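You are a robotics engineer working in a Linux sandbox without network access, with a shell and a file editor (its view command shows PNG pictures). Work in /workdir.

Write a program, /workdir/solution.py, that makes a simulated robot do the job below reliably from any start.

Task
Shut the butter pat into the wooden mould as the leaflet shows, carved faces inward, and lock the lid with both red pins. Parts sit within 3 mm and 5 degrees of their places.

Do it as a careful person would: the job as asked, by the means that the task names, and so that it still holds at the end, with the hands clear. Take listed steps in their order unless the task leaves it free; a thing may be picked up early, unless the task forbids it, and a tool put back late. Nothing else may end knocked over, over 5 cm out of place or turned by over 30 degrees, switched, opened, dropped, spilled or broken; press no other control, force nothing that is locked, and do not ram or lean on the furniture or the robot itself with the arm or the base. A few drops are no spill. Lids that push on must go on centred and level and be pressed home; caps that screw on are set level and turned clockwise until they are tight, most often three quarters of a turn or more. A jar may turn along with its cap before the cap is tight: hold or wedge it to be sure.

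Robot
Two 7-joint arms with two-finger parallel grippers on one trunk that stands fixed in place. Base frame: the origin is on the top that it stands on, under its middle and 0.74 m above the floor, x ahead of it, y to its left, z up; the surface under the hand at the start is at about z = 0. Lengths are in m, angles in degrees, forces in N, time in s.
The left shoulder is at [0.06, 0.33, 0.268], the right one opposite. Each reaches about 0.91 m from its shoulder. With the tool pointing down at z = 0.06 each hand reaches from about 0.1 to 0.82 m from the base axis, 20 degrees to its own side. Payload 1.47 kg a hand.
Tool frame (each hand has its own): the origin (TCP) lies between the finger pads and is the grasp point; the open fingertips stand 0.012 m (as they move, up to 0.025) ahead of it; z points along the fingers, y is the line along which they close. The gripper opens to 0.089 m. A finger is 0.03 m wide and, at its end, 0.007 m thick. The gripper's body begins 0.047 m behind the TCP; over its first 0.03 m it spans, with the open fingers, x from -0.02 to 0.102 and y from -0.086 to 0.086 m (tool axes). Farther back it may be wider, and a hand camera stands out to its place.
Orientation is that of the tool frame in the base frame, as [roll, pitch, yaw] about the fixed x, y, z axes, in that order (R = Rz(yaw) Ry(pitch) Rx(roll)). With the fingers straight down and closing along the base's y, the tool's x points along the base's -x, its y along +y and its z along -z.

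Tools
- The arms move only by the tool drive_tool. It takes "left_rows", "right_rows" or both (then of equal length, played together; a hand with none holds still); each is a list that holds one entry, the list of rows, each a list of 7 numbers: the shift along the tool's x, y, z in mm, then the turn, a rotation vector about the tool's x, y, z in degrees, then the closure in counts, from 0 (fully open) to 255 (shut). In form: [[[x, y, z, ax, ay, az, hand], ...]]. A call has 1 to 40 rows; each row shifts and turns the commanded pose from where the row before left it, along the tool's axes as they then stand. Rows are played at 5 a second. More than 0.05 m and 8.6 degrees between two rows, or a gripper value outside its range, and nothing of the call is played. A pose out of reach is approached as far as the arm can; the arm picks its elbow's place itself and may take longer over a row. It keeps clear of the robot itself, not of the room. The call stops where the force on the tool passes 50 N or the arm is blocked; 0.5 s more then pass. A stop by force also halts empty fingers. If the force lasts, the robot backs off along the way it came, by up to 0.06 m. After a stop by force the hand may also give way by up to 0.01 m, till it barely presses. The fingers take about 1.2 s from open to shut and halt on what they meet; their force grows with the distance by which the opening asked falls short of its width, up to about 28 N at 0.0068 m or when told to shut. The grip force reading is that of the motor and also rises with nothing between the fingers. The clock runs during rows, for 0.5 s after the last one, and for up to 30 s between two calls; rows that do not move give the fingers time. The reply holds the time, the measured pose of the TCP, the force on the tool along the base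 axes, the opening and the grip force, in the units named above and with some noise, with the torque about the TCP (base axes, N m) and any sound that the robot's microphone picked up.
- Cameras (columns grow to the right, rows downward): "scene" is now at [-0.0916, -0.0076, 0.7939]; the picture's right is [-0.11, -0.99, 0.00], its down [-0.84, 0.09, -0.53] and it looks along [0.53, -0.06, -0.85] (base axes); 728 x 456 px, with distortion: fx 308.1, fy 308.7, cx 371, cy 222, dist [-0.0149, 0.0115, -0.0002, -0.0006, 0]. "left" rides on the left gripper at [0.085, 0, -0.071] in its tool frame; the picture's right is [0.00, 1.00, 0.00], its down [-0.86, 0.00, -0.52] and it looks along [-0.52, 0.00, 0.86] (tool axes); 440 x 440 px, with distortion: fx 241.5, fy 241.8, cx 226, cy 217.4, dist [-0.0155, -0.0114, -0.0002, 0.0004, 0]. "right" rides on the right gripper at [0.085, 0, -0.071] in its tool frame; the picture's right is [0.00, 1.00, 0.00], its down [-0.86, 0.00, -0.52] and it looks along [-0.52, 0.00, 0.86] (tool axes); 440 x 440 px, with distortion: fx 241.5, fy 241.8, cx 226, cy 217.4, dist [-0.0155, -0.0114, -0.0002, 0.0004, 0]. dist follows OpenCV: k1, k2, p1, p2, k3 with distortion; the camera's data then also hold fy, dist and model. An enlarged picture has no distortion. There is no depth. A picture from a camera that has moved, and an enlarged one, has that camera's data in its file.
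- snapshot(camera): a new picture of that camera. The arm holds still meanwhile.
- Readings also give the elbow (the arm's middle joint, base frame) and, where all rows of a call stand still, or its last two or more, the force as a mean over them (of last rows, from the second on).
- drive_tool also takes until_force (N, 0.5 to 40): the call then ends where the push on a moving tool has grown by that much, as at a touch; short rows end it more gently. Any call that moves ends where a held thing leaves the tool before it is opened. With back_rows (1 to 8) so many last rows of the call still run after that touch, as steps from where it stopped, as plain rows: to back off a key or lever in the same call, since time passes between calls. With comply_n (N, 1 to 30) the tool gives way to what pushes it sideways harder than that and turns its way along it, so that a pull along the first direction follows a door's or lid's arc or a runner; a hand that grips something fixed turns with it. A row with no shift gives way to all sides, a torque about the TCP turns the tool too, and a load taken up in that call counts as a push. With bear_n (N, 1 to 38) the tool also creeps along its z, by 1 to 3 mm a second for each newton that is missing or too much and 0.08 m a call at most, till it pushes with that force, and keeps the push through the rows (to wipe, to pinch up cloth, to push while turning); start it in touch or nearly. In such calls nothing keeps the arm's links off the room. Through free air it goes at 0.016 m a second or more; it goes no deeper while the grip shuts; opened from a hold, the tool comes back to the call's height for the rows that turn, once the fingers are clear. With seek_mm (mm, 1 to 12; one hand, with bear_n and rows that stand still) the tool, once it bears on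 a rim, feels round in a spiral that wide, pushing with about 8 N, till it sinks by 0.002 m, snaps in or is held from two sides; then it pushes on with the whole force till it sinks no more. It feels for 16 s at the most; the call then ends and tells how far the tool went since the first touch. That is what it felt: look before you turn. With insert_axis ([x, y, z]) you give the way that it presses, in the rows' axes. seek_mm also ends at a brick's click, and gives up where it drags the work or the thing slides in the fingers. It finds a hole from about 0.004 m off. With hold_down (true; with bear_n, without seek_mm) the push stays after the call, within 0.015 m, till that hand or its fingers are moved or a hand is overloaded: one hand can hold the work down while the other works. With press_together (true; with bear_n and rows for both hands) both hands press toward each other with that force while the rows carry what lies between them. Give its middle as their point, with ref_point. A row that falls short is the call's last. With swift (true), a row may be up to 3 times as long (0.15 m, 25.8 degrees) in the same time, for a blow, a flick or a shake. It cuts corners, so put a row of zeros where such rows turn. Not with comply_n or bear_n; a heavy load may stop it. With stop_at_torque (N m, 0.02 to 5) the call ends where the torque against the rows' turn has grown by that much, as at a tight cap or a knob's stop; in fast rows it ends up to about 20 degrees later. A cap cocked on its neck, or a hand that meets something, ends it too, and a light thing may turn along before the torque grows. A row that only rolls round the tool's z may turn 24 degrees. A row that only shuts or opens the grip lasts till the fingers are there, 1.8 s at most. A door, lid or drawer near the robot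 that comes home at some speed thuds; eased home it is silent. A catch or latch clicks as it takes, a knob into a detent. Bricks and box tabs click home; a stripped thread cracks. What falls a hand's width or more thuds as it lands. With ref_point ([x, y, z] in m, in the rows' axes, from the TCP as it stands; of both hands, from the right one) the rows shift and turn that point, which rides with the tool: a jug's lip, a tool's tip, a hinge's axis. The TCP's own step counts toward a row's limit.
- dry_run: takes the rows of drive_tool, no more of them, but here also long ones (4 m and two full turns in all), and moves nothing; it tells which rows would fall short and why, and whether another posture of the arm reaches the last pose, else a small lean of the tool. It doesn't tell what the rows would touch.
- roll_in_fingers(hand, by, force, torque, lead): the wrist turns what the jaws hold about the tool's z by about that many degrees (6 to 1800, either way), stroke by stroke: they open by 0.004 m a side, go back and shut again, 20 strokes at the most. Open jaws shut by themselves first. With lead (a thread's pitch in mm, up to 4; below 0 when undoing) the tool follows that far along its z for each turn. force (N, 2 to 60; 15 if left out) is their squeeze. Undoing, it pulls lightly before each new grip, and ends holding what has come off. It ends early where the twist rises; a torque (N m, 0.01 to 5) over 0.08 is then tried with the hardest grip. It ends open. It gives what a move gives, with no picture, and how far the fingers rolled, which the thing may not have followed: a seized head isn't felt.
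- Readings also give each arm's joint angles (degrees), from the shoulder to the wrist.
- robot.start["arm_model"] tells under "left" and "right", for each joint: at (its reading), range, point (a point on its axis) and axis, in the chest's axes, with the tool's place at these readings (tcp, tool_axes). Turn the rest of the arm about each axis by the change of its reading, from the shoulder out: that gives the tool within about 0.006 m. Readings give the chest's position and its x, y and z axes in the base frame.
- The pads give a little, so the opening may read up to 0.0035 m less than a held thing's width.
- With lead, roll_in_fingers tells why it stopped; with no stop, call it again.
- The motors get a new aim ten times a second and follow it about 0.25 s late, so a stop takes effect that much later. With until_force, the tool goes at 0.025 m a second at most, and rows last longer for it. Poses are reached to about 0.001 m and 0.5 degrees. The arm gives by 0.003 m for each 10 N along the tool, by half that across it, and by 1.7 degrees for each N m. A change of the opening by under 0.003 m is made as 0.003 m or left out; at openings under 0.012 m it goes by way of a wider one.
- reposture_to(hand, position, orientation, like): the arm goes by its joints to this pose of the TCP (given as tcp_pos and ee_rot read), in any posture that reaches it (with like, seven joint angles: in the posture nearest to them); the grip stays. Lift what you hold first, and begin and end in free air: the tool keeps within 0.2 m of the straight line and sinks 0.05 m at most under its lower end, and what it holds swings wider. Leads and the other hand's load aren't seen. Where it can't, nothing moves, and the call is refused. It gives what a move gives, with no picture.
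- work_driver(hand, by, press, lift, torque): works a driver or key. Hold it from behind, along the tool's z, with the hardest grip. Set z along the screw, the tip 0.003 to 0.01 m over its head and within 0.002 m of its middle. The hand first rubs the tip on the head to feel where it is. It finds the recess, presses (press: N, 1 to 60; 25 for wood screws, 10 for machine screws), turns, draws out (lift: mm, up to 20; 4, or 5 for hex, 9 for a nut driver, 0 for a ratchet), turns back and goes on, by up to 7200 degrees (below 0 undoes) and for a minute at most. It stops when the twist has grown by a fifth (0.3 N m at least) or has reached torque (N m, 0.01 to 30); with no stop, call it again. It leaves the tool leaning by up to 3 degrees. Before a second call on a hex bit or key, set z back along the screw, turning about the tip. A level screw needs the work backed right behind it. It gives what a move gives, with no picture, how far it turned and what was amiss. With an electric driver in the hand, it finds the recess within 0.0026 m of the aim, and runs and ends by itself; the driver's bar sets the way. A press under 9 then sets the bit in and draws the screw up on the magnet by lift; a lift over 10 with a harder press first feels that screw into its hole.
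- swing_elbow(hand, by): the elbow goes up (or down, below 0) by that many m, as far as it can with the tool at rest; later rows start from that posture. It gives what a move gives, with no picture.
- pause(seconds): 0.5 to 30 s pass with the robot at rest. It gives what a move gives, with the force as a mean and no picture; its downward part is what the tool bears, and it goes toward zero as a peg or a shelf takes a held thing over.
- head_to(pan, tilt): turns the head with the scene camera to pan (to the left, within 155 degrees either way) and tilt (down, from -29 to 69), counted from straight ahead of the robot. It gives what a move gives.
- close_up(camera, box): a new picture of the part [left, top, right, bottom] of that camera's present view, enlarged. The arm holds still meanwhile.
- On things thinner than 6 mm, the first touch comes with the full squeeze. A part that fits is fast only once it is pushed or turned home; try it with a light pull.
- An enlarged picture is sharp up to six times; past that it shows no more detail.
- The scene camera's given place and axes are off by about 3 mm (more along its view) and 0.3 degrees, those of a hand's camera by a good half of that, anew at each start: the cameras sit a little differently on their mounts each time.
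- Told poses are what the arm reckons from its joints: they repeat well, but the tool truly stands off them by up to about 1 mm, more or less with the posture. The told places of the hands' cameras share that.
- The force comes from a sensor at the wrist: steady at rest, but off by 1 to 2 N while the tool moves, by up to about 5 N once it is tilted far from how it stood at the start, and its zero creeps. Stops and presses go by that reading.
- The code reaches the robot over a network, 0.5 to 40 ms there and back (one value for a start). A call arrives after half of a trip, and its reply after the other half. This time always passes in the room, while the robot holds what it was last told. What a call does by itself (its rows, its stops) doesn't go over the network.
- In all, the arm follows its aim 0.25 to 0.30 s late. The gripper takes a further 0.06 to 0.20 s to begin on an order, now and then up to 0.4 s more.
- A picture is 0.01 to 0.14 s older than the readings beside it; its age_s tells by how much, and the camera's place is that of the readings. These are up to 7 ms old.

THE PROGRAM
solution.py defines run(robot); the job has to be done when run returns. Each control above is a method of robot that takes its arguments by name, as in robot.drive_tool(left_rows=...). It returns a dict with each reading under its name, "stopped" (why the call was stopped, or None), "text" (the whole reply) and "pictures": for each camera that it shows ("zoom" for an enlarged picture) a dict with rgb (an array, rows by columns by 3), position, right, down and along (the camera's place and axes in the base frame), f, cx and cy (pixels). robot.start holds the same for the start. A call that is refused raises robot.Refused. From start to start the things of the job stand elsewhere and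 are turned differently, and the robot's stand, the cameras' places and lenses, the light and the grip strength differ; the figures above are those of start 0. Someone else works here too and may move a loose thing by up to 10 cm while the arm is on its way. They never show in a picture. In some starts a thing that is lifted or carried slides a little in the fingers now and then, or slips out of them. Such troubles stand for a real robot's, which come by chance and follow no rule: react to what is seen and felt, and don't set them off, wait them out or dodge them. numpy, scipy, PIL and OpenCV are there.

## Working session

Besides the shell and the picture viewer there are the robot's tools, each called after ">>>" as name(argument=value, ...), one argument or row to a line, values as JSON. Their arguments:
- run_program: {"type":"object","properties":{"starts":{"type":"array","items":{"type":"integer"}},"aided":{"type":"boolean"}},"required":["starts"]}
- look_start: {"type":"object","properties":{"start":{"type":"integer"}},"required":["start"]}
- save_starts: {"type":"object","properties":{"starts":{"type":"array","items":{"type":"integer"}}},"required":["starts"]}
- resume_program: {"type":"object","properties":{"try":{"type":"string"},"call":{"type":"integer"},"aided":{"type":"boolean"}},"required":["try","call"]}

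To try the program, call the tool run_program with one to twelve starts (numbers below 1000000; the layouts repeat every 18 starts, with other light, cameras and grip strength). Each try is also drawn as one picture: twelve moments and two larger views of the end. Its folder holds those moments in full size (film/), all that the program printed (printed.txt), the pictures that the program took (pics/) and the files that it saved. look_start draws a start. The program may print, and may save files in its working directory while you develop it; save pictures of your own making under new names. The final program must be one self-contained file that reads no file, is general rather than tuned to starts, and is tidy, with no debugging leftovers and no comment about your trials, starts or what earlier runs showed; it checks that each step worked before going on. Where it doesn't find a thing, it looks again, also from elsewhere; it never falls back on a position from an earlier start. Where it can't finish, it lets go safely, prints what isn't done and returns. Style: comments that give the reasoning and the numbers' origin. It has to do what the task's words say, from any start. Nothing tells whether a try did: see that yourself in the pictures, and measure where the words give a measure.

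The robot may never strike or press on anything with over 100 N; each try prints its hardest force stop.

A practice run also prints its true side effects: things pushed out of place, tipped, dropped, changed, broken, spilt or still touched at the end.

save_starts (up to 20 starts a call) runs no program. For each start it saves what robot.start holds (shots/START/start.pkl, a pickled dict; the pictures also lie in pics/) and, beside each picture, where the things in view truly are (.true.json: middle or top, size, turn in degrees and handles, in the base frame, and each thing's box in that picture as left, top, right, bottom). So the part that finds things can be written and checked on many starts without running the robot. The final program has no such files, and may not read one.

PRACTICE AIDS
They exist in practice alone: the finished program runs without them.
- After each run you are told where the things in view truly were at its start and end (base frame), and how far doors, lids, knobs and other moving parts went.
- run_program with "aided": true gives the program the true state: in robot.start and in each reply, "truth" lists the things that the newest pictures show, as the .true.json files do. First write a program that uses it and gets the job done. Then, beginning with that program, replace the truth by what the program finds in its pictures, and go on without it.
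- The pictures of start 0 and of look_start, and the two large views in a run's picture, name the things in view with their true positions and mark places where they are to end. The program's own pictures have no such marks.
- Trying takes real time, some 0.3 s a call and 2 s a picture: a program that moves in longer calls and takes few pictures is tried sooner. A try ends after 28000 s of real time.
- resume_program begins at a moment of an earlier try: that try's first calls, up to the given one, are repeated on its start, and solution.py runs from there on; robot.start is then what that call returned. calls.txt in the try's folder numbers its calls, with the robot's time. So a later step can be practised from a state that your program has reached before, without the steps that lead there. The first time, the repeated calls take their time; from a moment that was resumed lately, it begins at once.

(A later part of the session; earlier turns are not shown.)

```bash
cd /workdir; ls; ls dev runs; wc -l dev/*.py
```

```text
dev
pics
runs
shots
solution.py
start0
tab.py
dev:
arm.py
build.py
c1.py
c2.py
d2.py
data.py
dims.py
f1.py
f2.py
f3.py
fing.py
geo.py
k1.py
kin.py
mont.py
mot.py
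p1.py
parts.py
rect.py
rig.py
see.py
shapes.py
t1.py
t2.py
table.py
x1.py
x2.py

runs:
002_start1
003_start1
004_start1
005_start19
006_start36
006_start37
006_start38
006_start39
006_start40
006_start41
006_start42
006_start43
006_start44
006_start45
006_start46
006_start47
007_start48
007_start49
007_start50
007_start51
007_start52
007_start53
  219 dev/arm.py
    7 dev/build.py
   27 dev/c1.py
   17 dev/c2.py
   13 dev/d2.py
   23 dev/data.py
   53 dev/dims.py
   19 dev/f1.py
   10 dev/f2.py
   10 dev/f3.py
   41 dev/fing.py
  293 dev/geo.py
   17 dev/k1.py
   51 dev/kin.py
   11 dev/mont.py
   32 dev/mot.py
    8 dev/p1.py
   60 dev/parts.py
   30 dev/rect.py
  262 dev/rig.py
  143 dev/see.py
   38 dev/shapes.py
   18 dev/t1.py
   21 dev/t2.py
  135 dev/table.py
   56 dev/x1.py
   27 dev/x2.py
 1641 total
```

```bash
cd /workdir; cat dev/geo.py dev/parts.py
```

```text
import collections
import functools
import itertools
import math

import cv2
import numpy as np
from scipy.spatial import ConvexHull, cKDTree
from scipy.spatial.transform import Rotation as Rot

MM = 0.001
X, Y, Z = np.eye(3)


def pose(p=(0, 0, 0), R=np.eye(3)):
    T = np.eye(4)
    T[:3, :3], T[:3, 3] = R, p
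    return T


def shift(x=0.0, y=0.0, z=0.0):
    return pose((x, y, z))


def turn(axis, degrees):
    return pose(R=Rot.from_rotvec(np.asarray(axis) * degrees, degrees=True).as_matrix())


def inv(T):
    return pose(-T[:3, :3].T @ T[:3, 3], T[:3, :3].T)


def apply(T, points):
    return points @ T[:3, :3].T + T[:3, 3]


def unit(vectors):
    return vectors / (np.linalg.norm(vectors, axis=-1, keepdims=True) + 1e-12)


def twist(v):
    """The pose made of a shift (m) and a rotation vector (rad)."""
    return pose(v[:3], Rot.from_rotvec(v[3:]).as_matrix())


def untwist(T):
    return np.r_[T[:3, 3], Rot.from_matrix(T[:3, :3]).as_rotvec()]


def heading(T):
    return math.degrees(math.atan2(T[1, 0], T[0, 0]))


def apart(A, B):
    """Distance (m) and angle (degrees) between two poses."""
    v = untwist(inv(A) @ B)
    return np.linalg.norm(v[:3]), math.degrees(np.linalg.norm(v[3:]))


def box(x, y, z):
    return list(itertools.product(x, y, z))


def mirrored(pieces, axis):
    flip = np.where(np.arange(3) == axis, -1, 1)
    return list(pieces) + [np.array(piece) * flip for piece in pieces]


def prism(outline, z):
    return [(a, b, c) for a, b in outline for c in z]


def round_piece(profile, sides=24):
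    """A solid of revolution about z from (radius, z) pairs."""
    angles = np.arange(sides) * 2 * np.pi / sides
    return [(r * math.cos(a), r * math.sin(a), z) for r, z in profile for a in angles]


class Shape:
    """A union of convex pieces, each given by its corners in mm, with points on its edges
    every `spacing` mm. Its sharp edges are rounded with the radius `rounding`."""

    def __init__(self, pieces, spacing=2.5, rounding=0.0):
        self.hulls = [ConvexHull(np.array(piece, float) * MM) for piece in pieces]
        faces = [np.unique(h.equations.round(7), axis=0) for h in self.hulls]
        self.planes = np.concatenate(faces)
        self.first = np.cumsum([0] + [len(f) for f in faces[:-1]])
        self.corners = np.concatenate([h.points for h in self.hulls])
        self.low, self.high = self.corners.min(0), self.corners.max(0)
        self.middle = (self.low + self.high) / 2
        self.radius = np.linalg.norm(self.corners - self.middle, axis=1).max()
        if spacing:
            self._sample_edges(spacing * MM, rounding * MM)

    def distance(self, points):
        """A lower bound of the distance to the shape; negative inside it."""
        d = points @ self.planes[:, :3].T + self.planes[:, 3]
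        return np.maximum.reduceat(d, self.first, axis=-1).min(-1)

    def hides(self, eye, points, grow):
        """Which points the shape, grown by `grow`, hides from the eye."""
        height = self.planes[:, :3] @ eye + self.planes[:, 3] - grow
        rate = (points - eye) @ self.planes[:, :3].T
        rate[rate == 0] = 1e-12
        t = -height / rate
        enter = np.maximum.reduceat(np.where(rate < 0, t, 0), self.first, axis=1)
        leave = np.minimum.reduceat(np.where(rate > 0, t, 1), self.first, axis=1)
        return (np.maximum(enter, 0) < np.minimum(leave, 1)).any(1)

    def _sample_edges(self, spacing, rounding):
        rows = []
        for hull in self.hulls:
            for i, neighbours in enumerate(hull.neighbors):
                for j in neighbours[neighbours > i]:
                    n1, n2 = hull.equations[i, :3], hull.equations[j, :3]
                    if n1 @ n2 > 0.9999:
                        continue
                    a, b = hull.points[np.intersect1d(hull.simplices[i], hull.simplices[j])]
                    length = np.linalg.norm(b - a)
                    count = max(1, round(length / spacing))
                    rows += [(a + (b - a) * (k + 0.5) / count, (b - a) / length, n1, n2) for k in range(count)]
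        points, along, n1, n2 = np.array(rows).transpose(1, 0, 2)
        # Where pieces join, the solid fills half or all of a small ring round the seam: that is no edge.
        angles = (np.arange(24) + 0.37) * 2 * np.pi / 24
        ring = np.cos(angles)[:, None, None] * n1 + np.sin(angles)[:, None, None] * np.cross(along, n1)
        solid = np.array([self.distance(points + 0.3 * MM * offset) < 0 for offset in ring])
        filled, sharp = solid.mean(0), (n1 * n2).sum(1) < 0.6
        real = np.where(sharp, (abs(filled - 0.5) > 0.1) & (filled < 0.9), filled < 0.55)
        real[cKDTree(points).query_pairs(0.1 * MM, output_type="ndarray")[:, 1]] = False
        self.points, self.along, self.n1, self.n2, self.sharp = (a[real] for a in (points, along, n1, n2, sharp))
        self.outward = unit(np.where(solid[..., None], 0, ring).sum(0)[real])
        self.rounding = rounding * (sharp & (filled < 0.5))[real, None]

    def edges_from(self, eye):
        """The edge points that show from the eye, as outline or as crease, and their directions."""
        ray = unit(eye - self.points)
        c1, c2 = (ray * self.n1).sum(1), (ray * self.n2).sum(1)
        outline, crease = c1 * c2 <= 0, self.sharp & (np.minimum(c1, c2) > 0.08)
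        shown = np.flatnonzero((outline | crease) & (abs((ray * self.along).sum(1)) < 0.985))
        shown = shown[~self.hides(eye, (self.points + 0.3 * MM * self.outward)[shown], -0.05 * MM)]
        # A rounded edge is a piece of a cylinder: an outline where the ray grazes it, else a crease down its middle.
        grazed = unit(np.cross(self.along, ray))
        grazed *= np.sign((grazed * self.outward).sum(1, keepdims=True))
        axis = self.points - self.rounding * (self.n1 + self.n2) / (1 + (self.n1 * self.n2).sum(1, keepdims=True))
        points = axis + self.rounding * np.where(outline[:, None], grazed, self.outward)
        return points[shown], self.along[shown]


class Body:
    """A shape at a pose."""

    def __init__(self, shape, T):
        self.shape, self.T = shape, T

    @property
    def middle(self):
        return apply(self.T, self.shape.middle)

    @property
    def corners(self):
        return apply(self.T, self.shape.corners)

    def hides(self, eye, points, grow):
        hidden = np.linalg.norm(np.cross(unit(points - eye), self.middle - eye), axis=1) < self.shape.radius + 2 * grow
        back = inv(self.T)
        hidden[hidden] = self.shape.hides(apply(back, eye), apply(back, points[hidden]), grow)
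        return hidden


class View:
    """An undistorted picture with its camera's pose (x right, y down, z along)."""

    def __init__(self, picture, correction=np.eye(4), blockers=()):
        self.f, self.c = picture["f"], np.array([picture["cx"], picture["cy"]])
        rgb = np.ascontiguousarray(picture["rgb"][..., :3], np.uint8)
        if "dist" in picture:
            K = np.array([[self.f, 0, self.c[0]], [0, picture["fy"], self.c[1]], [0, 0, 1]])
            square = np.array([[self.f, 0, self.c[0]], [0, self.f, self.c[1]], [0, 0, 1]])
            maps = cv2.initUndistortRectifyMap(K, np.array(picture["dist"], float), None, square, rgb.shape[1::-1], cv2.CV_32F)
            rgb = cv2.remap(rgb, *maps, cv2.INTER_CUBIC, borderMode=cv2.BORDER_REPLICATE)
        self.rgb = rgb
        self.smooth = cv2.GaussianBlur(rgb.astype(np.float32), (0, 0), 0.8)
        self.clear = np.pad(np.ones(np.array(rgb.shape[:2]) - 8, np.uint8), 4)      # pixels that may be used
        axes = Rot.from_matrix(np.array([picture[k] for k in ("right", "down", "along")]).T).as_matrix()
        self.T = pose(picture["position"], axes) @ correction
        self.blockers = list(blockers)

    @property
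    def eye(self):
        return self.T[:3, 3]

    def project(self, points):
        local = (points - self.eye) @ self.T[:3, :3]
        return self.c + self.f * local[..., :2] / np.maximum(local[..., 2:], 1e-3)

    def scale(self, point):
        """Pixels for each metre at that point."""
        return self.f / max((point - self.eye) @ self.T[:3, 2], 0.02)

    def sample(self, image, uv):
        flat = uv.astype(np.float32).reshape(len(uv), -1, 2)
        values = cv2.remap(image, flat, None, cv2.INTER_LINEAR, borderMode=cv2.BORDER_REPLICATE)
        return values.reshape(uv.shape[:-1] + image.shape[2:])

    def cover(self, balls):
        """Leaves out the pixels behind the robot's links."""
        for ball in balls[(balls[:, :3] - self.eye) @ self.T[:3, 2] > balls[:, 3] + 0.02]:
            across = np.linalg.svd((ball[:3] - self.eye)[None])[2][1:]
            rim = ball[:3] + ball[3] * np.array(round_piece([(1.08, 0)], 12))[:, :2] @ across
            cv2.fillConvexPoly(self.clear, self.project(rim).clip(-9999, 9999).astype(np.int32), 0)
        return self

    def shows(self, points, others=()):
        """Which points are in the picture and not behind, or just beside, something else."""
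        if len(points) == 0:
            return np.zeros(0, bool)
        shown = self.sample(self.clear, self.project(points)) > 0
        lifted = points + 3 * MM * unit(self.eye - points)      # clear of what they rest on
        for bodies, margin in ((others, 0.7 * MM), (self.blockers, 1.5 * MM)):
            for body in bodies:
                shown[shown] = ~body.hides(self.eye, lifted[shown], margin)
        return shown

    def edges(self, shape, T, others=()):
        """The edge points of a shape at T that this view shows, and their directions, in the shape's frame."""
        points, along = shape.edges_from(apply(inv(T), self.eye))
        shown = self.shows(apply(T, points), others)
        return points[shown], along[shown]

    def edge_offsets(self, points, along, reach):
        """For each edge point: the picture's normal to it, the offset (px) of the likeliest
        colour step within `reach` px along that normal, and the step's contrast."""
        uv = self.project(points)
        tangent = unit(self.project(points + 0.1 * MM * along) - uv)
        normal = tangent @ np.array([[0, 1], [-1, 0]])
        steps = np.arange(-math.ceil(2 * reach) - 2, math.ceil(2 * reach) + 3) / 2
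        line = uv[:, None] + steps[:, None] * normal[:, None]
        profile = sum(self.sample(self.smooth, line + t * tangent[:, None]) for t in (-1.5, 0, 1.5)) / 3
        slope = np.linalg.norm(profile[:, 2:] - profile[:, :-2], axis=2)
        contrast = slope / (np.linalg.norm(profile[:, 1:-1], axis=2) + 60)
        before, here, after = slope[:, :-2], slope[:, 1:-1], slope[:, 2:]
        peak = (here >= before) & (here > after)
        merit = peak * np.minimum(contrast[:, 1:-1], 0.12) * np.exp(-0.5 * (steps[2:-2] / (0.6 * reach)) ** 2)
        pick = np.arange(len(uv)), merit.argmax(1)
        bend = np.minimum(before[pick] - 2 * here[pick] + after[pick], -1e-6)
        offset = steps[2:-2][pick[1]] + 0.25 * np.clip((before[pick] - after[pick]) / bend, -1, 1)
        return normal, offset, contrast[:, 1:-1][pick] * peak[pick]

    def pixel_rates(self, points, normal):
        """How fast each point's image moves along its normal (px) as the point moves (m)."""
        local = (points - self.eye) @ self.T[:3, :3]
        sideways = normal * self.f / local[:, 2:]
        return np.c_[sideways, -(sideways * local[:, :2]).sum(1) / local[:, 2]] @ self.T[:3, :3].T


def spread(shifts, turns):
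    """Standard deviations of a pose along and about its own axes, from mm and degrees."""
    return np.r_[np.broadcast_to(shifts, 3) * MM, np.radians(np.broadcast_to(turns, 3))]


Fit = collections.namedtuple("Fit", "T match seen")


def fit(shape, T, views, sigma, others=(), reach=4 * MM, prior=None):
    """Draws the shape's edges onto the pictures' edges by robust least squares, seeking them
    within `reach` at first and ever closer. `sigma` ties the pose to the prior.

    Gives the pose, how well the edge points in view match (0 to 1), and what share is in view."""
    prior = T if prior is None else prior
    scales = [view.scale(apply(T, shape.middle)) for view in views]
    # An edge matches within a pixel, or within the 0.35 mm by which a model may be off.
    tolerances = [max(1.0, 0.35 * MM * scale) for scale in scales]
    rounds = 2 + max(0, math.ceil(math.log(max(reach * s / (1.5 * t) for s, t in zip(scales, tolerances))) / math.log(1.7)))
    for k in range(rounds):
        rows = []
        for view, scale, tolerance in zip(views, scales, tolerances):
            points, along = view.edges(shape, T, others)
            if len(points):
                r = max(1.5 * tolerance, reach * scale / 1.7 ** k)
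                normal, offset, contrast = view.edge_offsets(apply(T, points), along @ T[:3, :3].T, r)
                rate = view.pixel_rates(apply(T, points), normal) @ T[:3, :3]
                rows.append(np.c_[np.c_[rate, np.cross(points, rate), offset, 0 * offset + r] / tolerance, contrast])
        if not rows:
            return Fit(T, 0.0, 0.0)
        table = np.concatenate(rows)
        J, offset, r, weight = table[:, :6], table[:, 6], table[:, 7], np.clip((table[:, 8] - 0.008) / 0.04, 0, 1)
        drift, step = untwist(inv(prior) @ T), np.zeros(6)
        for width in (r, r / 2, r / 3, r / 3):
            w = weight / (1 + ((offset - J @ step) / width) ** 2) ** 2 / np.maximum(1.0, r / 2) ** 2
            step = np.linalg.solve(J.T * w @ J + np.diag(sigma ** -2.0), J.T * w @ offset - drift / sigma ** 2)
        T = T @ twist(step)
    whole = sum(len(shape.edges_from(apply(inv(T), view.eye))[0]) for view in views)
    return Fit(T, float(np.mean((abs(offset - J @ step) < 1) * np.sqrt(weight))), min(1.0, len(offset) / whole))
from geo import *


# ---------------------------------------------------------------------------------------------
# The things (mm; origin in the middle of the foot, the pin's in its middle). The sizes were
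# measured by fitting these models to enlarged pictures from several sides.
# ---------------------------------------------------------------------------------------------

ROUNDING = 0.8      # of the wood's edges


def tray(x, y):
    """A 10 mm plate with rounded corners."""
    corner = ((x, y - 12), (x - 3.5, y - 3.5), (x - 12, y))
    return prism([(i * a, j * b) for a, b in corner for i in (1, -1) for j in (1, -1)], (0, 10))


def base_pieces():
    """An 18 mm plate with two grooves 8 mm deep, and two posts with a square hole each."""
    ends = [box((60.6, 100), (34.3, 45.7), (10, 18))]
    rim = [box((-100, 100), (45.7, 66), (10, 18))] + mirrored(ends, 0)
    post = [box(x, (-6, 6), z) for x, z in (((66, 90), (18, 90.2)), ((66, 72.3), (90.2, 101.6)),
                                            ((83.7, 90), (90.2, 101.6)), ((66, 90), (101.6, 115)))]
    return [box((-100, 100), (-66, 66), (0, 10)), box((-100, 100), (-34.3, 34.3), (10, 18))] + mirrored(rim, 1) + mirrored(post, 0)


def side_pieces(whole, notched):
    """A board 120 by 10 mm with two notches, each 40 mm from its middle."""
    return [box((-60, 60), (-5, 5), whole), box((-34.4, 34.4), (-5, 5), notched)] + mirrored([box((45.6, 60), (-5, 5), notched)], 0)


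def lid_pieces():
    """A plate with a plug under it, a knob on it and two ears with a slot for a post."""
    z = (10, 22)
    plate = prism([(i * x, j * y) for x, y in ((48, 46), (58, 15)) for i in (1, -1) for j in (1, -1)], z)
    ear = [box((58, 65.2), (-15, 15), z), box((90.8, 100), (-15, 15), z)] + mirrored([box((65.2, 90.8), (6.8, 15), z)], 1)
    knob = [round_piece([(10, 22), (10, 30)]), round_piece([(13, 30), (15, 33), (15, 47), (14, 49), (12, 50)])]
    return [plate, box((-33, 33), (-33, 33), (0, 10))] + knob + mirrored(ear, 0)


def board_pieces():
    """The board with its square of paper and two cradles for each pin."""
    cradle = (((-12, -5.6), 26), ((-5.6, 5.6), 22), ((5.6, 12), 26))
    cradles = [box((x + a, x + b), (y - 3, y + 3), (10, top)) for x in (20, 85) for y in (-88, -42) for (a, b), top in cradle]
    return [tray(120, 130), box((-110, -20), (-110, -20), (10, 10.5))] + cradles


SLOTS = (90, 30, -30, -90)      # along the rack's y
SHAPES = {
    "base": Shape(base_pieces(), rounding=ROUNDING),
    "tall side": Shape(side_pieces((0, 37), (37, 68)), 2, ROUNDING),
    "low side": Shape(side_pieces((31.4, 60), (0, 31.4)), 2, ROUNDING),
    "butter": Shape([round_piece([(25.2, 0), (27.2, 0.8), (28, 2.8), (28, 43.2), (27.2, 45.2), (25.2, 46)], 48)]),
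    "lid": Shape(lid_pieces(), rounding=ROUNDING),
    "pin": Shape([np.array(round_piece([(3.5, -35), (5, -32), (5, 32), (3.5, 35)]))[:, [2, 0, 1]]], 1),
    "rack": Shape([tray(90, 130)] + [box((-28, 28), (y + 6 * s, y + 12 * s), (10, 22)) for y in SLOTS for s in (1, -1)], 4, ROUNDING),
    "board": Shape(board_pieces(), 4, ROUNDING),
    "leaflet": Shape([box((-210, 210), (-96, 96), (0, 1)),
                      [(x, y, z) for x in (-210, 210) for y, z in ((-96.5, 0), (-95, 0), (56, 265), (57.5, 265))]], 8),
}
```

```bash
cd /workdir; cat dev/see.py dev/table.py
```

```text
from parts import *


# ---------------------------------------------------------------------------------------------
# Finding things in pictures
# ---------------------------------------------------------------------------------------------

# Colours are taken against the table's own, which takes out exposure and colour cast: mean and
# spread of log green, log red/green and log blue/green, sampled from the things' tops.
DARK = (-0.6, 0.13, 0.05), (0.25, 0.07, 0.09)
PALE = (0.0, -0.04, 0.02), (0.25, 0.06, 0.08)
COLOURS = {"base": DARK, "rack": DARK, "board": DARK, "tall side": PALE, "low side": PALE, "lid": PALE,
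           "butter": ((0.22, -0.10, -0.15), (0.2, 0.05, 0.06)), "pin": ((-0.8, 0.55, 0.22), (0.4, 0.15, 0.15)),
           "leaflet": ((0.1, -0.08, 0.18), (0.3, 0.06, 0.07))}


def mosaic(wide, tiles):
    """One sharp view from a wide one and enlarged parts of it, each of which has its own exposure."""
    zoom = max(tile.f for tile in tiles) / wide.f
    size = tuple(int(n * zoom) for n in wide.rgb.shape[1::-1])

    def spread_out(view, image):
        k = wide.f * zoom / view.f
        return cv2.warpAffine(image, np.c_[k * np.eye(2), wide.c * zoom - k * view.c], size, flags=cv2.INTER_CUBIC)

    rough = spread_out(wide, wide.rgb).astype(np.float32)
    total, weights = 1e-3 * rough, np.full(rough.shape[:2], 1e-3, np.float32)
    for tile in tiles:
        weight = spread_out(tile, cv2.distanceTransform(tile.clear, cv2.DIST_C, 3)).clip(0, 20)
        sharp = spread_out(tile, tile.rgb).astype(np.float32)
        gain = np.median((rough[weight > 1][::7] + 1) / (sharp[weight > 1][::7] + 1), 0)
        total += weight[..., None] * sharp * gain
        weights += weight
    right, down, along = wide.T[:3, :3].T
    return View(dict(rgb=(total / weights[..., None]).clip(0, 255), f=wide.f * zoom, cx=wide.c[0] * zoom, cy=wide.c[1] * zoom,
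                     position=wide.eye, right=right, down=down, along=along))


class Search:
    """Slides and turns a shape's outline over the part of a view that shows a rectangle of the
    table. Level edges keep their shape when the view is laid onto the plane that they lie in."""

    def __init__(self, view, low, high, cell, margin):
        self.view, self.cell = view, cell
        self.low, self.count = np.array(low), (np.subtract(high, low) / cell).astype(int) + 1
        self.pad = int(margin / cell) + 2
        self.centre = np.r_[np.add(low, high) / 2, 0]
        blur = max(0.4 * cell / 2 * view.scale(self.centre), 0.8)
        self.tones = np.log(cv2.GaussianBlur(view.rgb.astype(np.float32), (0, 0), blur) + 8)
        self.planes, self.tints = {}, {}

    def pixels(self, z, split):
        x, y = (low + (np.arange((n + 2 * self.pad) * split) / split - self.pad) * self.cell for low, n in zip(self.low, self.count))
        return self.view.project(np.stack(np.broadcast_arrays(x[:, None], y, z), -1).astype(np.float32))

    def edge_maps(self, level):
        """For each of 8 directions, how strongly an edge runs that way through each cell of a plane."""
        if level not in self.planes:
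            uv = self.pixels(level * 0.01, 2)
            flat = self.view.sample(self.tones, uv)
            gx, gy = cv2.Sobel(flat, -1, 0, 1) / 4, cv2.Sobel(flat, -1, 1, 0) / 4
            xx, xy, yy = (np.einsum("ijk,ijk->ij", a, b) for a, b in ((gx, gx), (gx, gy), (gy, gy)))
            across = [np.sqrt(np.maximum(xx * s * s - 2 * xy * s * c + yy * c * c, 0))
                      for s, c in ((math.sin(k * math.pi / 8), math.cos(k * math.pi / 8)) for k in range(8))]
            pure = [cv2.dilate(np.maximum(across[k] - 1.5 * across[k - 4], 0), np.ones((3, 3)))[::2, ::2] for k in range(8)]
            maps = np.array([p / (p + 0.15) for p in pure], np.float32)
            # Clutter has edges every way; what is out of sight counts as a weak edge.
            self.planes[level] = np.where(self.view.sample(self.view.clear, uv[::2, ::2]) > 0, maps - 0.5 * maps.mean(0), np.float32(0.2))
        return self.planes[level]

    def table_tone(self):
        tones = self.view.sample(self.tones, self.pixels(0, 1)[self.pad:-self.pad, self.pad:-self.pad]).reshape(-1, 3)
        warm = tones[(tones[:, 0] - tones[:, 2] > 0.35) & (tones[:, 0] - tones[:, 1] < 0.6)]
        return np.median(warm[warm[:, 1] > np.median(warm[:, 1]) - 0.1], 0) if len(warm) else tones.mean(0)

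    def tint_map(self, level, colour):
        if (level, colour) not in self.tints:
            uv = self.pixels(level * 0.01, 1)
            red, green, blue = np.moveaxis(self.view.sample(self.tones, uv) - self.table_tone, -1, 0)
            misfit = sum(((value - mean) / sigma) ** 2 for value, mean, sigma in zip((green, red - green, blue - green), *colour))
            self.tints[level, colour] = np.where(self.view.sample(self.view.clear, uv) > 0, np.exp(-misfit / 4), 0.3).astype(np.float32)
        return self.tints[level, colour]

    def mean(self, points, maps):
        """For every cell, the mean of what the points meet when the shape's origin is there."""
        levels = np.round(points[:, 2] / 0.01).astype(int)
        ray = self.centre + points - self.view.eye
        cells = np.round((points + ray * ((levels * 0.01 - points[:, 2]) / ray[:, 2])[:, None])[:, :2] / self.cell).astype(int)
        total = np.zeros(self.count, np.float32)
        for k, (i, j) in enumerate(cells.clip(-self.pad, self.pad) + self.pad):
            total += maps(k, levels[k])[i:i + self.count[0], j:j + self.count[1]]
        return total / max(len(points), 1)

    def best(self, shape, rest, yaws, colour=None, count=4):
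        """The likeliest poses, with scores, of the shape at `rest` turned by any of the yaws."""
        best, turned = np.full(self.count, -1, np.float32), np.zeros(self.count)
        top = top_points(shape, rest)
        for yaw in yaws:
            T = turn(Z, yaw) @ rest
            points, along = shape.edges_from(apply(inv(T), self.view.eye - self.centre))
            points, along = apply(T, points), along @ T[:3, :3].T
            level = np.flatnonzero(abs(along[:, 2]) < 0.3)
            level = level[np.linspace(0, len(level) - 1, min(len(level), 120)).astype(int)]
            ways = np.round(np.arctan2(along[level, 1], along[level, 0]) * 8 / np.pi).astype(int) % 8
            score = self.mean(points[level], lambda k, z: self.edge_maps(z)[ways[k]])
            if colour is not None:
                score *= 0.3 + self.mean(apply(turn(Z, yaw), top), lambda k, z: self.tint_map(z, colour))
            turned[score > best] = yaw
            best = np.maximum(best, score)
        peaks = np.argwhere(best == cv2.dilate(best, np.ones((5, 5))))
        peaks = peaks[np.argsort(-best[tuple(peaks.T)])[:count]]
        return [(float(best[i, j]), shift(*(self.low + self.cell * np.array([i, j]))) @ turn(Z, turned[i, j]) @ rest) for i, j in peaks]


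def top_points(shape, rest):
    """Points on the faces that look upward when the shape is at `rest`."""
    corners = apply(rest, shape.corners)
    low, high = corners.min(0), corners.max(0)
    spots = low[:2] + (high - low)[:2] * (0.04 + 0.92 * np.random.default_rng(0).random((80, 2)))
    columns = np.concatenate(np.broadcast_arrays(spots[:, None, :1], spots[:, None, 1:], np.arange(high[2], low[2], -MM)[:, None]), -1)
    inside = shape.distance(apply(inv(rest), columns)) < 0.5 * MM
    return columns[np.arange(len(spots)), inside.argmax(1)][inside.any(1)]


def carved_face(view, kind, T, others):
    """Whether a side's flower is on its +y face (1) or its -y face (-1); 0 if this view can't tell.

    The flower's six dark petals make the brightness swing six times round its middle."""
    middle = np.array([0, 0, 35 if kind == "tall side" else 27]) * MM
    facing = unit(apply(inv(T), view.eye) - middle)[1]
    angle, radius = (a.ravel() for a in np.meshgrid(np.radians(np.arange(0, 360, 5)), np.array([10, 12, 14]) * MM))
    swings = []
    for dx, dz in itertools.product(np.array([-2, 0, 2]) * MM, repeat=2):
        ring = apply(T, middle + np.c_[dx + radius * np.cos(angle), np.full(len(angle), np.sign(facing) * 5 * MM), dz + radius * np.sin(angle)])
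        shown = view.shows(ring, others)
        if shown.mean() > 0.6:
            tone = np.log(view.sample(view.smooth, view.project(ring[shown])).sum(1) + 20)
            a = angle[shown]
            swings.append(np.linalg.lstsq(np.c_[-np.cos(6 * a), np.cos(a), np.sin(a), a ** 0], tone, rcond=None)[0][0])
    if not swings or abs(facing) < 0.2:
        return 0
    return int(np.sign(facing)) * (1 if max(swings) > 0.07 else -1 if max(swings) < 0.025 and abs(facing) > 0.35 else 0)
from see import *


# ---------------------------------------------------------------------------------------------
# What lies where
# ---------------------------------------------------------------------------------------------

SIDES = ("tall side", "low side")
# The part of the table that the hands can reach.
TABLE = np.array([(0.03, -0.72), (0.95, 0.6)])
# For each kind: the turn after which it looks the same again, the heights at which it rests
# upright (on the table, on the 10 mm board or rack, in a cradle), and the least score of a find.
KINDS = {"leaflet": (360, (0,), 0.36), "board": (360, (0,), 0.18), "rack": (180, (0,), 0.2), "base": (180, (0,), 0.36),
         "tall side": (180, (10, 0), 0.4), "low side": (180, (10, 0), 0.45), "lid": (180, (10, 0), 0.36),
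         "butter": (1, (10, 0), 0.27), "pin": (180, (27, 15, 5), 0.36)}


class Thing(Body):
    def __init__(self, kind):
        super().__init__(SHAPES[kind], None)        # no pose while it isn't found
        self.kind = kind
        self.faced = kind not in SIDES              # a side's pose has the carved face on +y once this is set
        self.seat = None                            # its pose on the base once it is fitted
        self.held = False


def joined(bodies):
    """One shape made of several, for the search."""
    return Shape([apply(body.T, hull.points) / MM for body in bodies for hull in body.shape.hulls], 5)


class Table:
    def __init__(self):
        self.things = [Thing(kind) for kind in KINDS for _ in range(2 if kind in SIDES or kind == "pin" else 1)]
        self.leaflet, self.board, self.rack, self.base = self.things[:4]

    def known(self, but=None):
        return [thing for thing in self.things if thing.T is not None and thing is not but]

    def standing(self, but=None):
        return [thing for thing in self.known(but) if not thing.held]

    def fitted(self, *kinds):
        return [thing for thing in self.things if thing.seat is not None and (not kinds or thing.kind in kinds)]

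    def put(self, thing, T):
        thing.T = T
        if thing is self.base:
            for part in self.fitted():
                part.T = None if T is None else T @ part.seat

    def play(self, thing):
        """How far a resting thing's pose may be from a level guess. Lid and butter may lie aslant on
        the board's edge; sides and pins show too little of their height and tilt to leave them free."""
        if thing.kind in ("lid", "butter"):
            return spread(5, (6, 6, 3 if thing.kind == "lid" else 0.01))
        if thing.kind == "pin":
            return spread((5, 5, 1), (0.01, 0.5, 4))
        return spread((5, 5, 0.7), (1, 0.3, 3) if thing.kind in SIDES else (0.2, 0.2, 3))

    def match(self, thing, T, views, sigma=None, reach=4 * MM):
        others = [other for other in self.known(thing) if other.kind != "leaflet" or thing.kind != "board"]
        return fit(thing.shape, T, views, self.play(thing) if sigma is None else sigma, others, reach)

    def taken(self, thing, T):
        """Whether another thing is known to be where this one would be."""
        middle = apply(T, thing.shape.middle)
        flat = ("board", "rack", "base")
        return any(np.linalg.norm(other.middle - middle) < (0.12 if thing.kind in flat and other.kind in flat else 0.025)
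                   for other in self.standing(thing) if (other.kind in flat) == (thing.kind in flat))

    # ----- close by

    def track(self, thing, view, within):
        """Updates a thing that is within that distance of its last pose; tells whether it was there."""
        found = self.match(thing, thing.T, [view])
        if found.match < 0.8:
            search = Search(view, thing.T[:2, 3] - within, thing.T[:2, 3] + within, 2 * MM if within < 0.05 else 3 * MM, thing.shape.radius + 0.02)
            period, heights, _ = KINDS[thing.kind]
            yaws = heading(thing.T) + (np.arange(-12, 13, 2) if within < 0.05 else np.arange(-60, 61, 3)) * (period > 1)
            shape = self.outline(thing)
            starts = [T for z in heights for _, T in search.best(shape, shift(z=z * MM), np.unique(yaws), count=2) if not self.taken(thing, T)]
            found = max([found] + [self.match(thing, T, [view]) for T in starts], key=lambda f: f.match * min(f.seen, 0.4))
        if found.match < 0.6 or found.seen < 0.15:
            return False
        self.put(thing, found.T)
        return True

    def outline(self, thing):
        """The shape to search for: the base with what is fitted to it."""
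        if thing is self.base and self.fitted():
            return joined([Body(thing.shape, np.eye(4))] + [Body(part.shape, part.seat) for part in self.fitted()])
        return thing.shape

    # ----- anywhere

    def guesses(self, thing):
        """Where a thing is kept before use."""
        if thing.kind in SIDES and self.rack.T is not None:
            return [self.rack.T @ shift(0, y * MM, 10 * MM) for y in SLOTS]
        return []

    def seek(self, thing, search):
        period, heights, least = KINDS[thing.kind]
        shape, colour = self.outline(thing), COLOURS[thing.kind]
        if thing is self.rack:      # the sides hide most of it, so it is sought with them
            shape = joined([Body(shape, np.eye(4))] + [Body(SHAPES[kind], shift(0, y * MM, 10 * MM)) for kind, y in zip(2 * SIDES, SLOTS)])
            period, colour = 360, None
        starts = [(1.0, T) for T in self.guesses(thing)]
        for attempt in range(2):
            finds = [(score, self.match(thing, T, [search.view], reach=5 * MM)) for score, T in starts if score > least and not self.taken(thing, T)]
            finds = [(score * (0.5 + f.match), f.T) for score, f in finds if f.match > (0.7 if thing.kind in SIDES else 0.3) and not self.taken(thing, f.T)]
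            if finds:
                self.put(thing, max(finds, key=lambda find: find[0])[1])
                return
            # The yaw's step moves the outline by one cell or so.
            yaws = np.arange(0, period, np.clip(math.degrees(1.25 * search.cell / np.linalg.norm(shape.high[:2])), 2, 8))
            if attempt == 0:
                starts = search.best(shape, shift(z=heights[0] * MM), yaws, colour, 10 if thing.kind in SIDES else 5)

    def survey(self, view, low, high):
        """Seeks all that is missing in that rectangle of the table."""
        search = Search(view, low, high, 4 * MM, 0.24)
        for thing in self.things:
            if thing.T is None and thing.seat is None:
                self.seek(thing, search)
        self.read_faces(view)

    def read_faces(self, view):
        for side in self.standing():
            if not side.faced:
                found = self.match(side, side.T, [view])
                face = found.match > 0.65 and carved_face(view, side.kind, found.T, self.known(side))
                if face:
                    side.T, side.faced = found.T @ turn(Z, 90 - 90 * face), True
```

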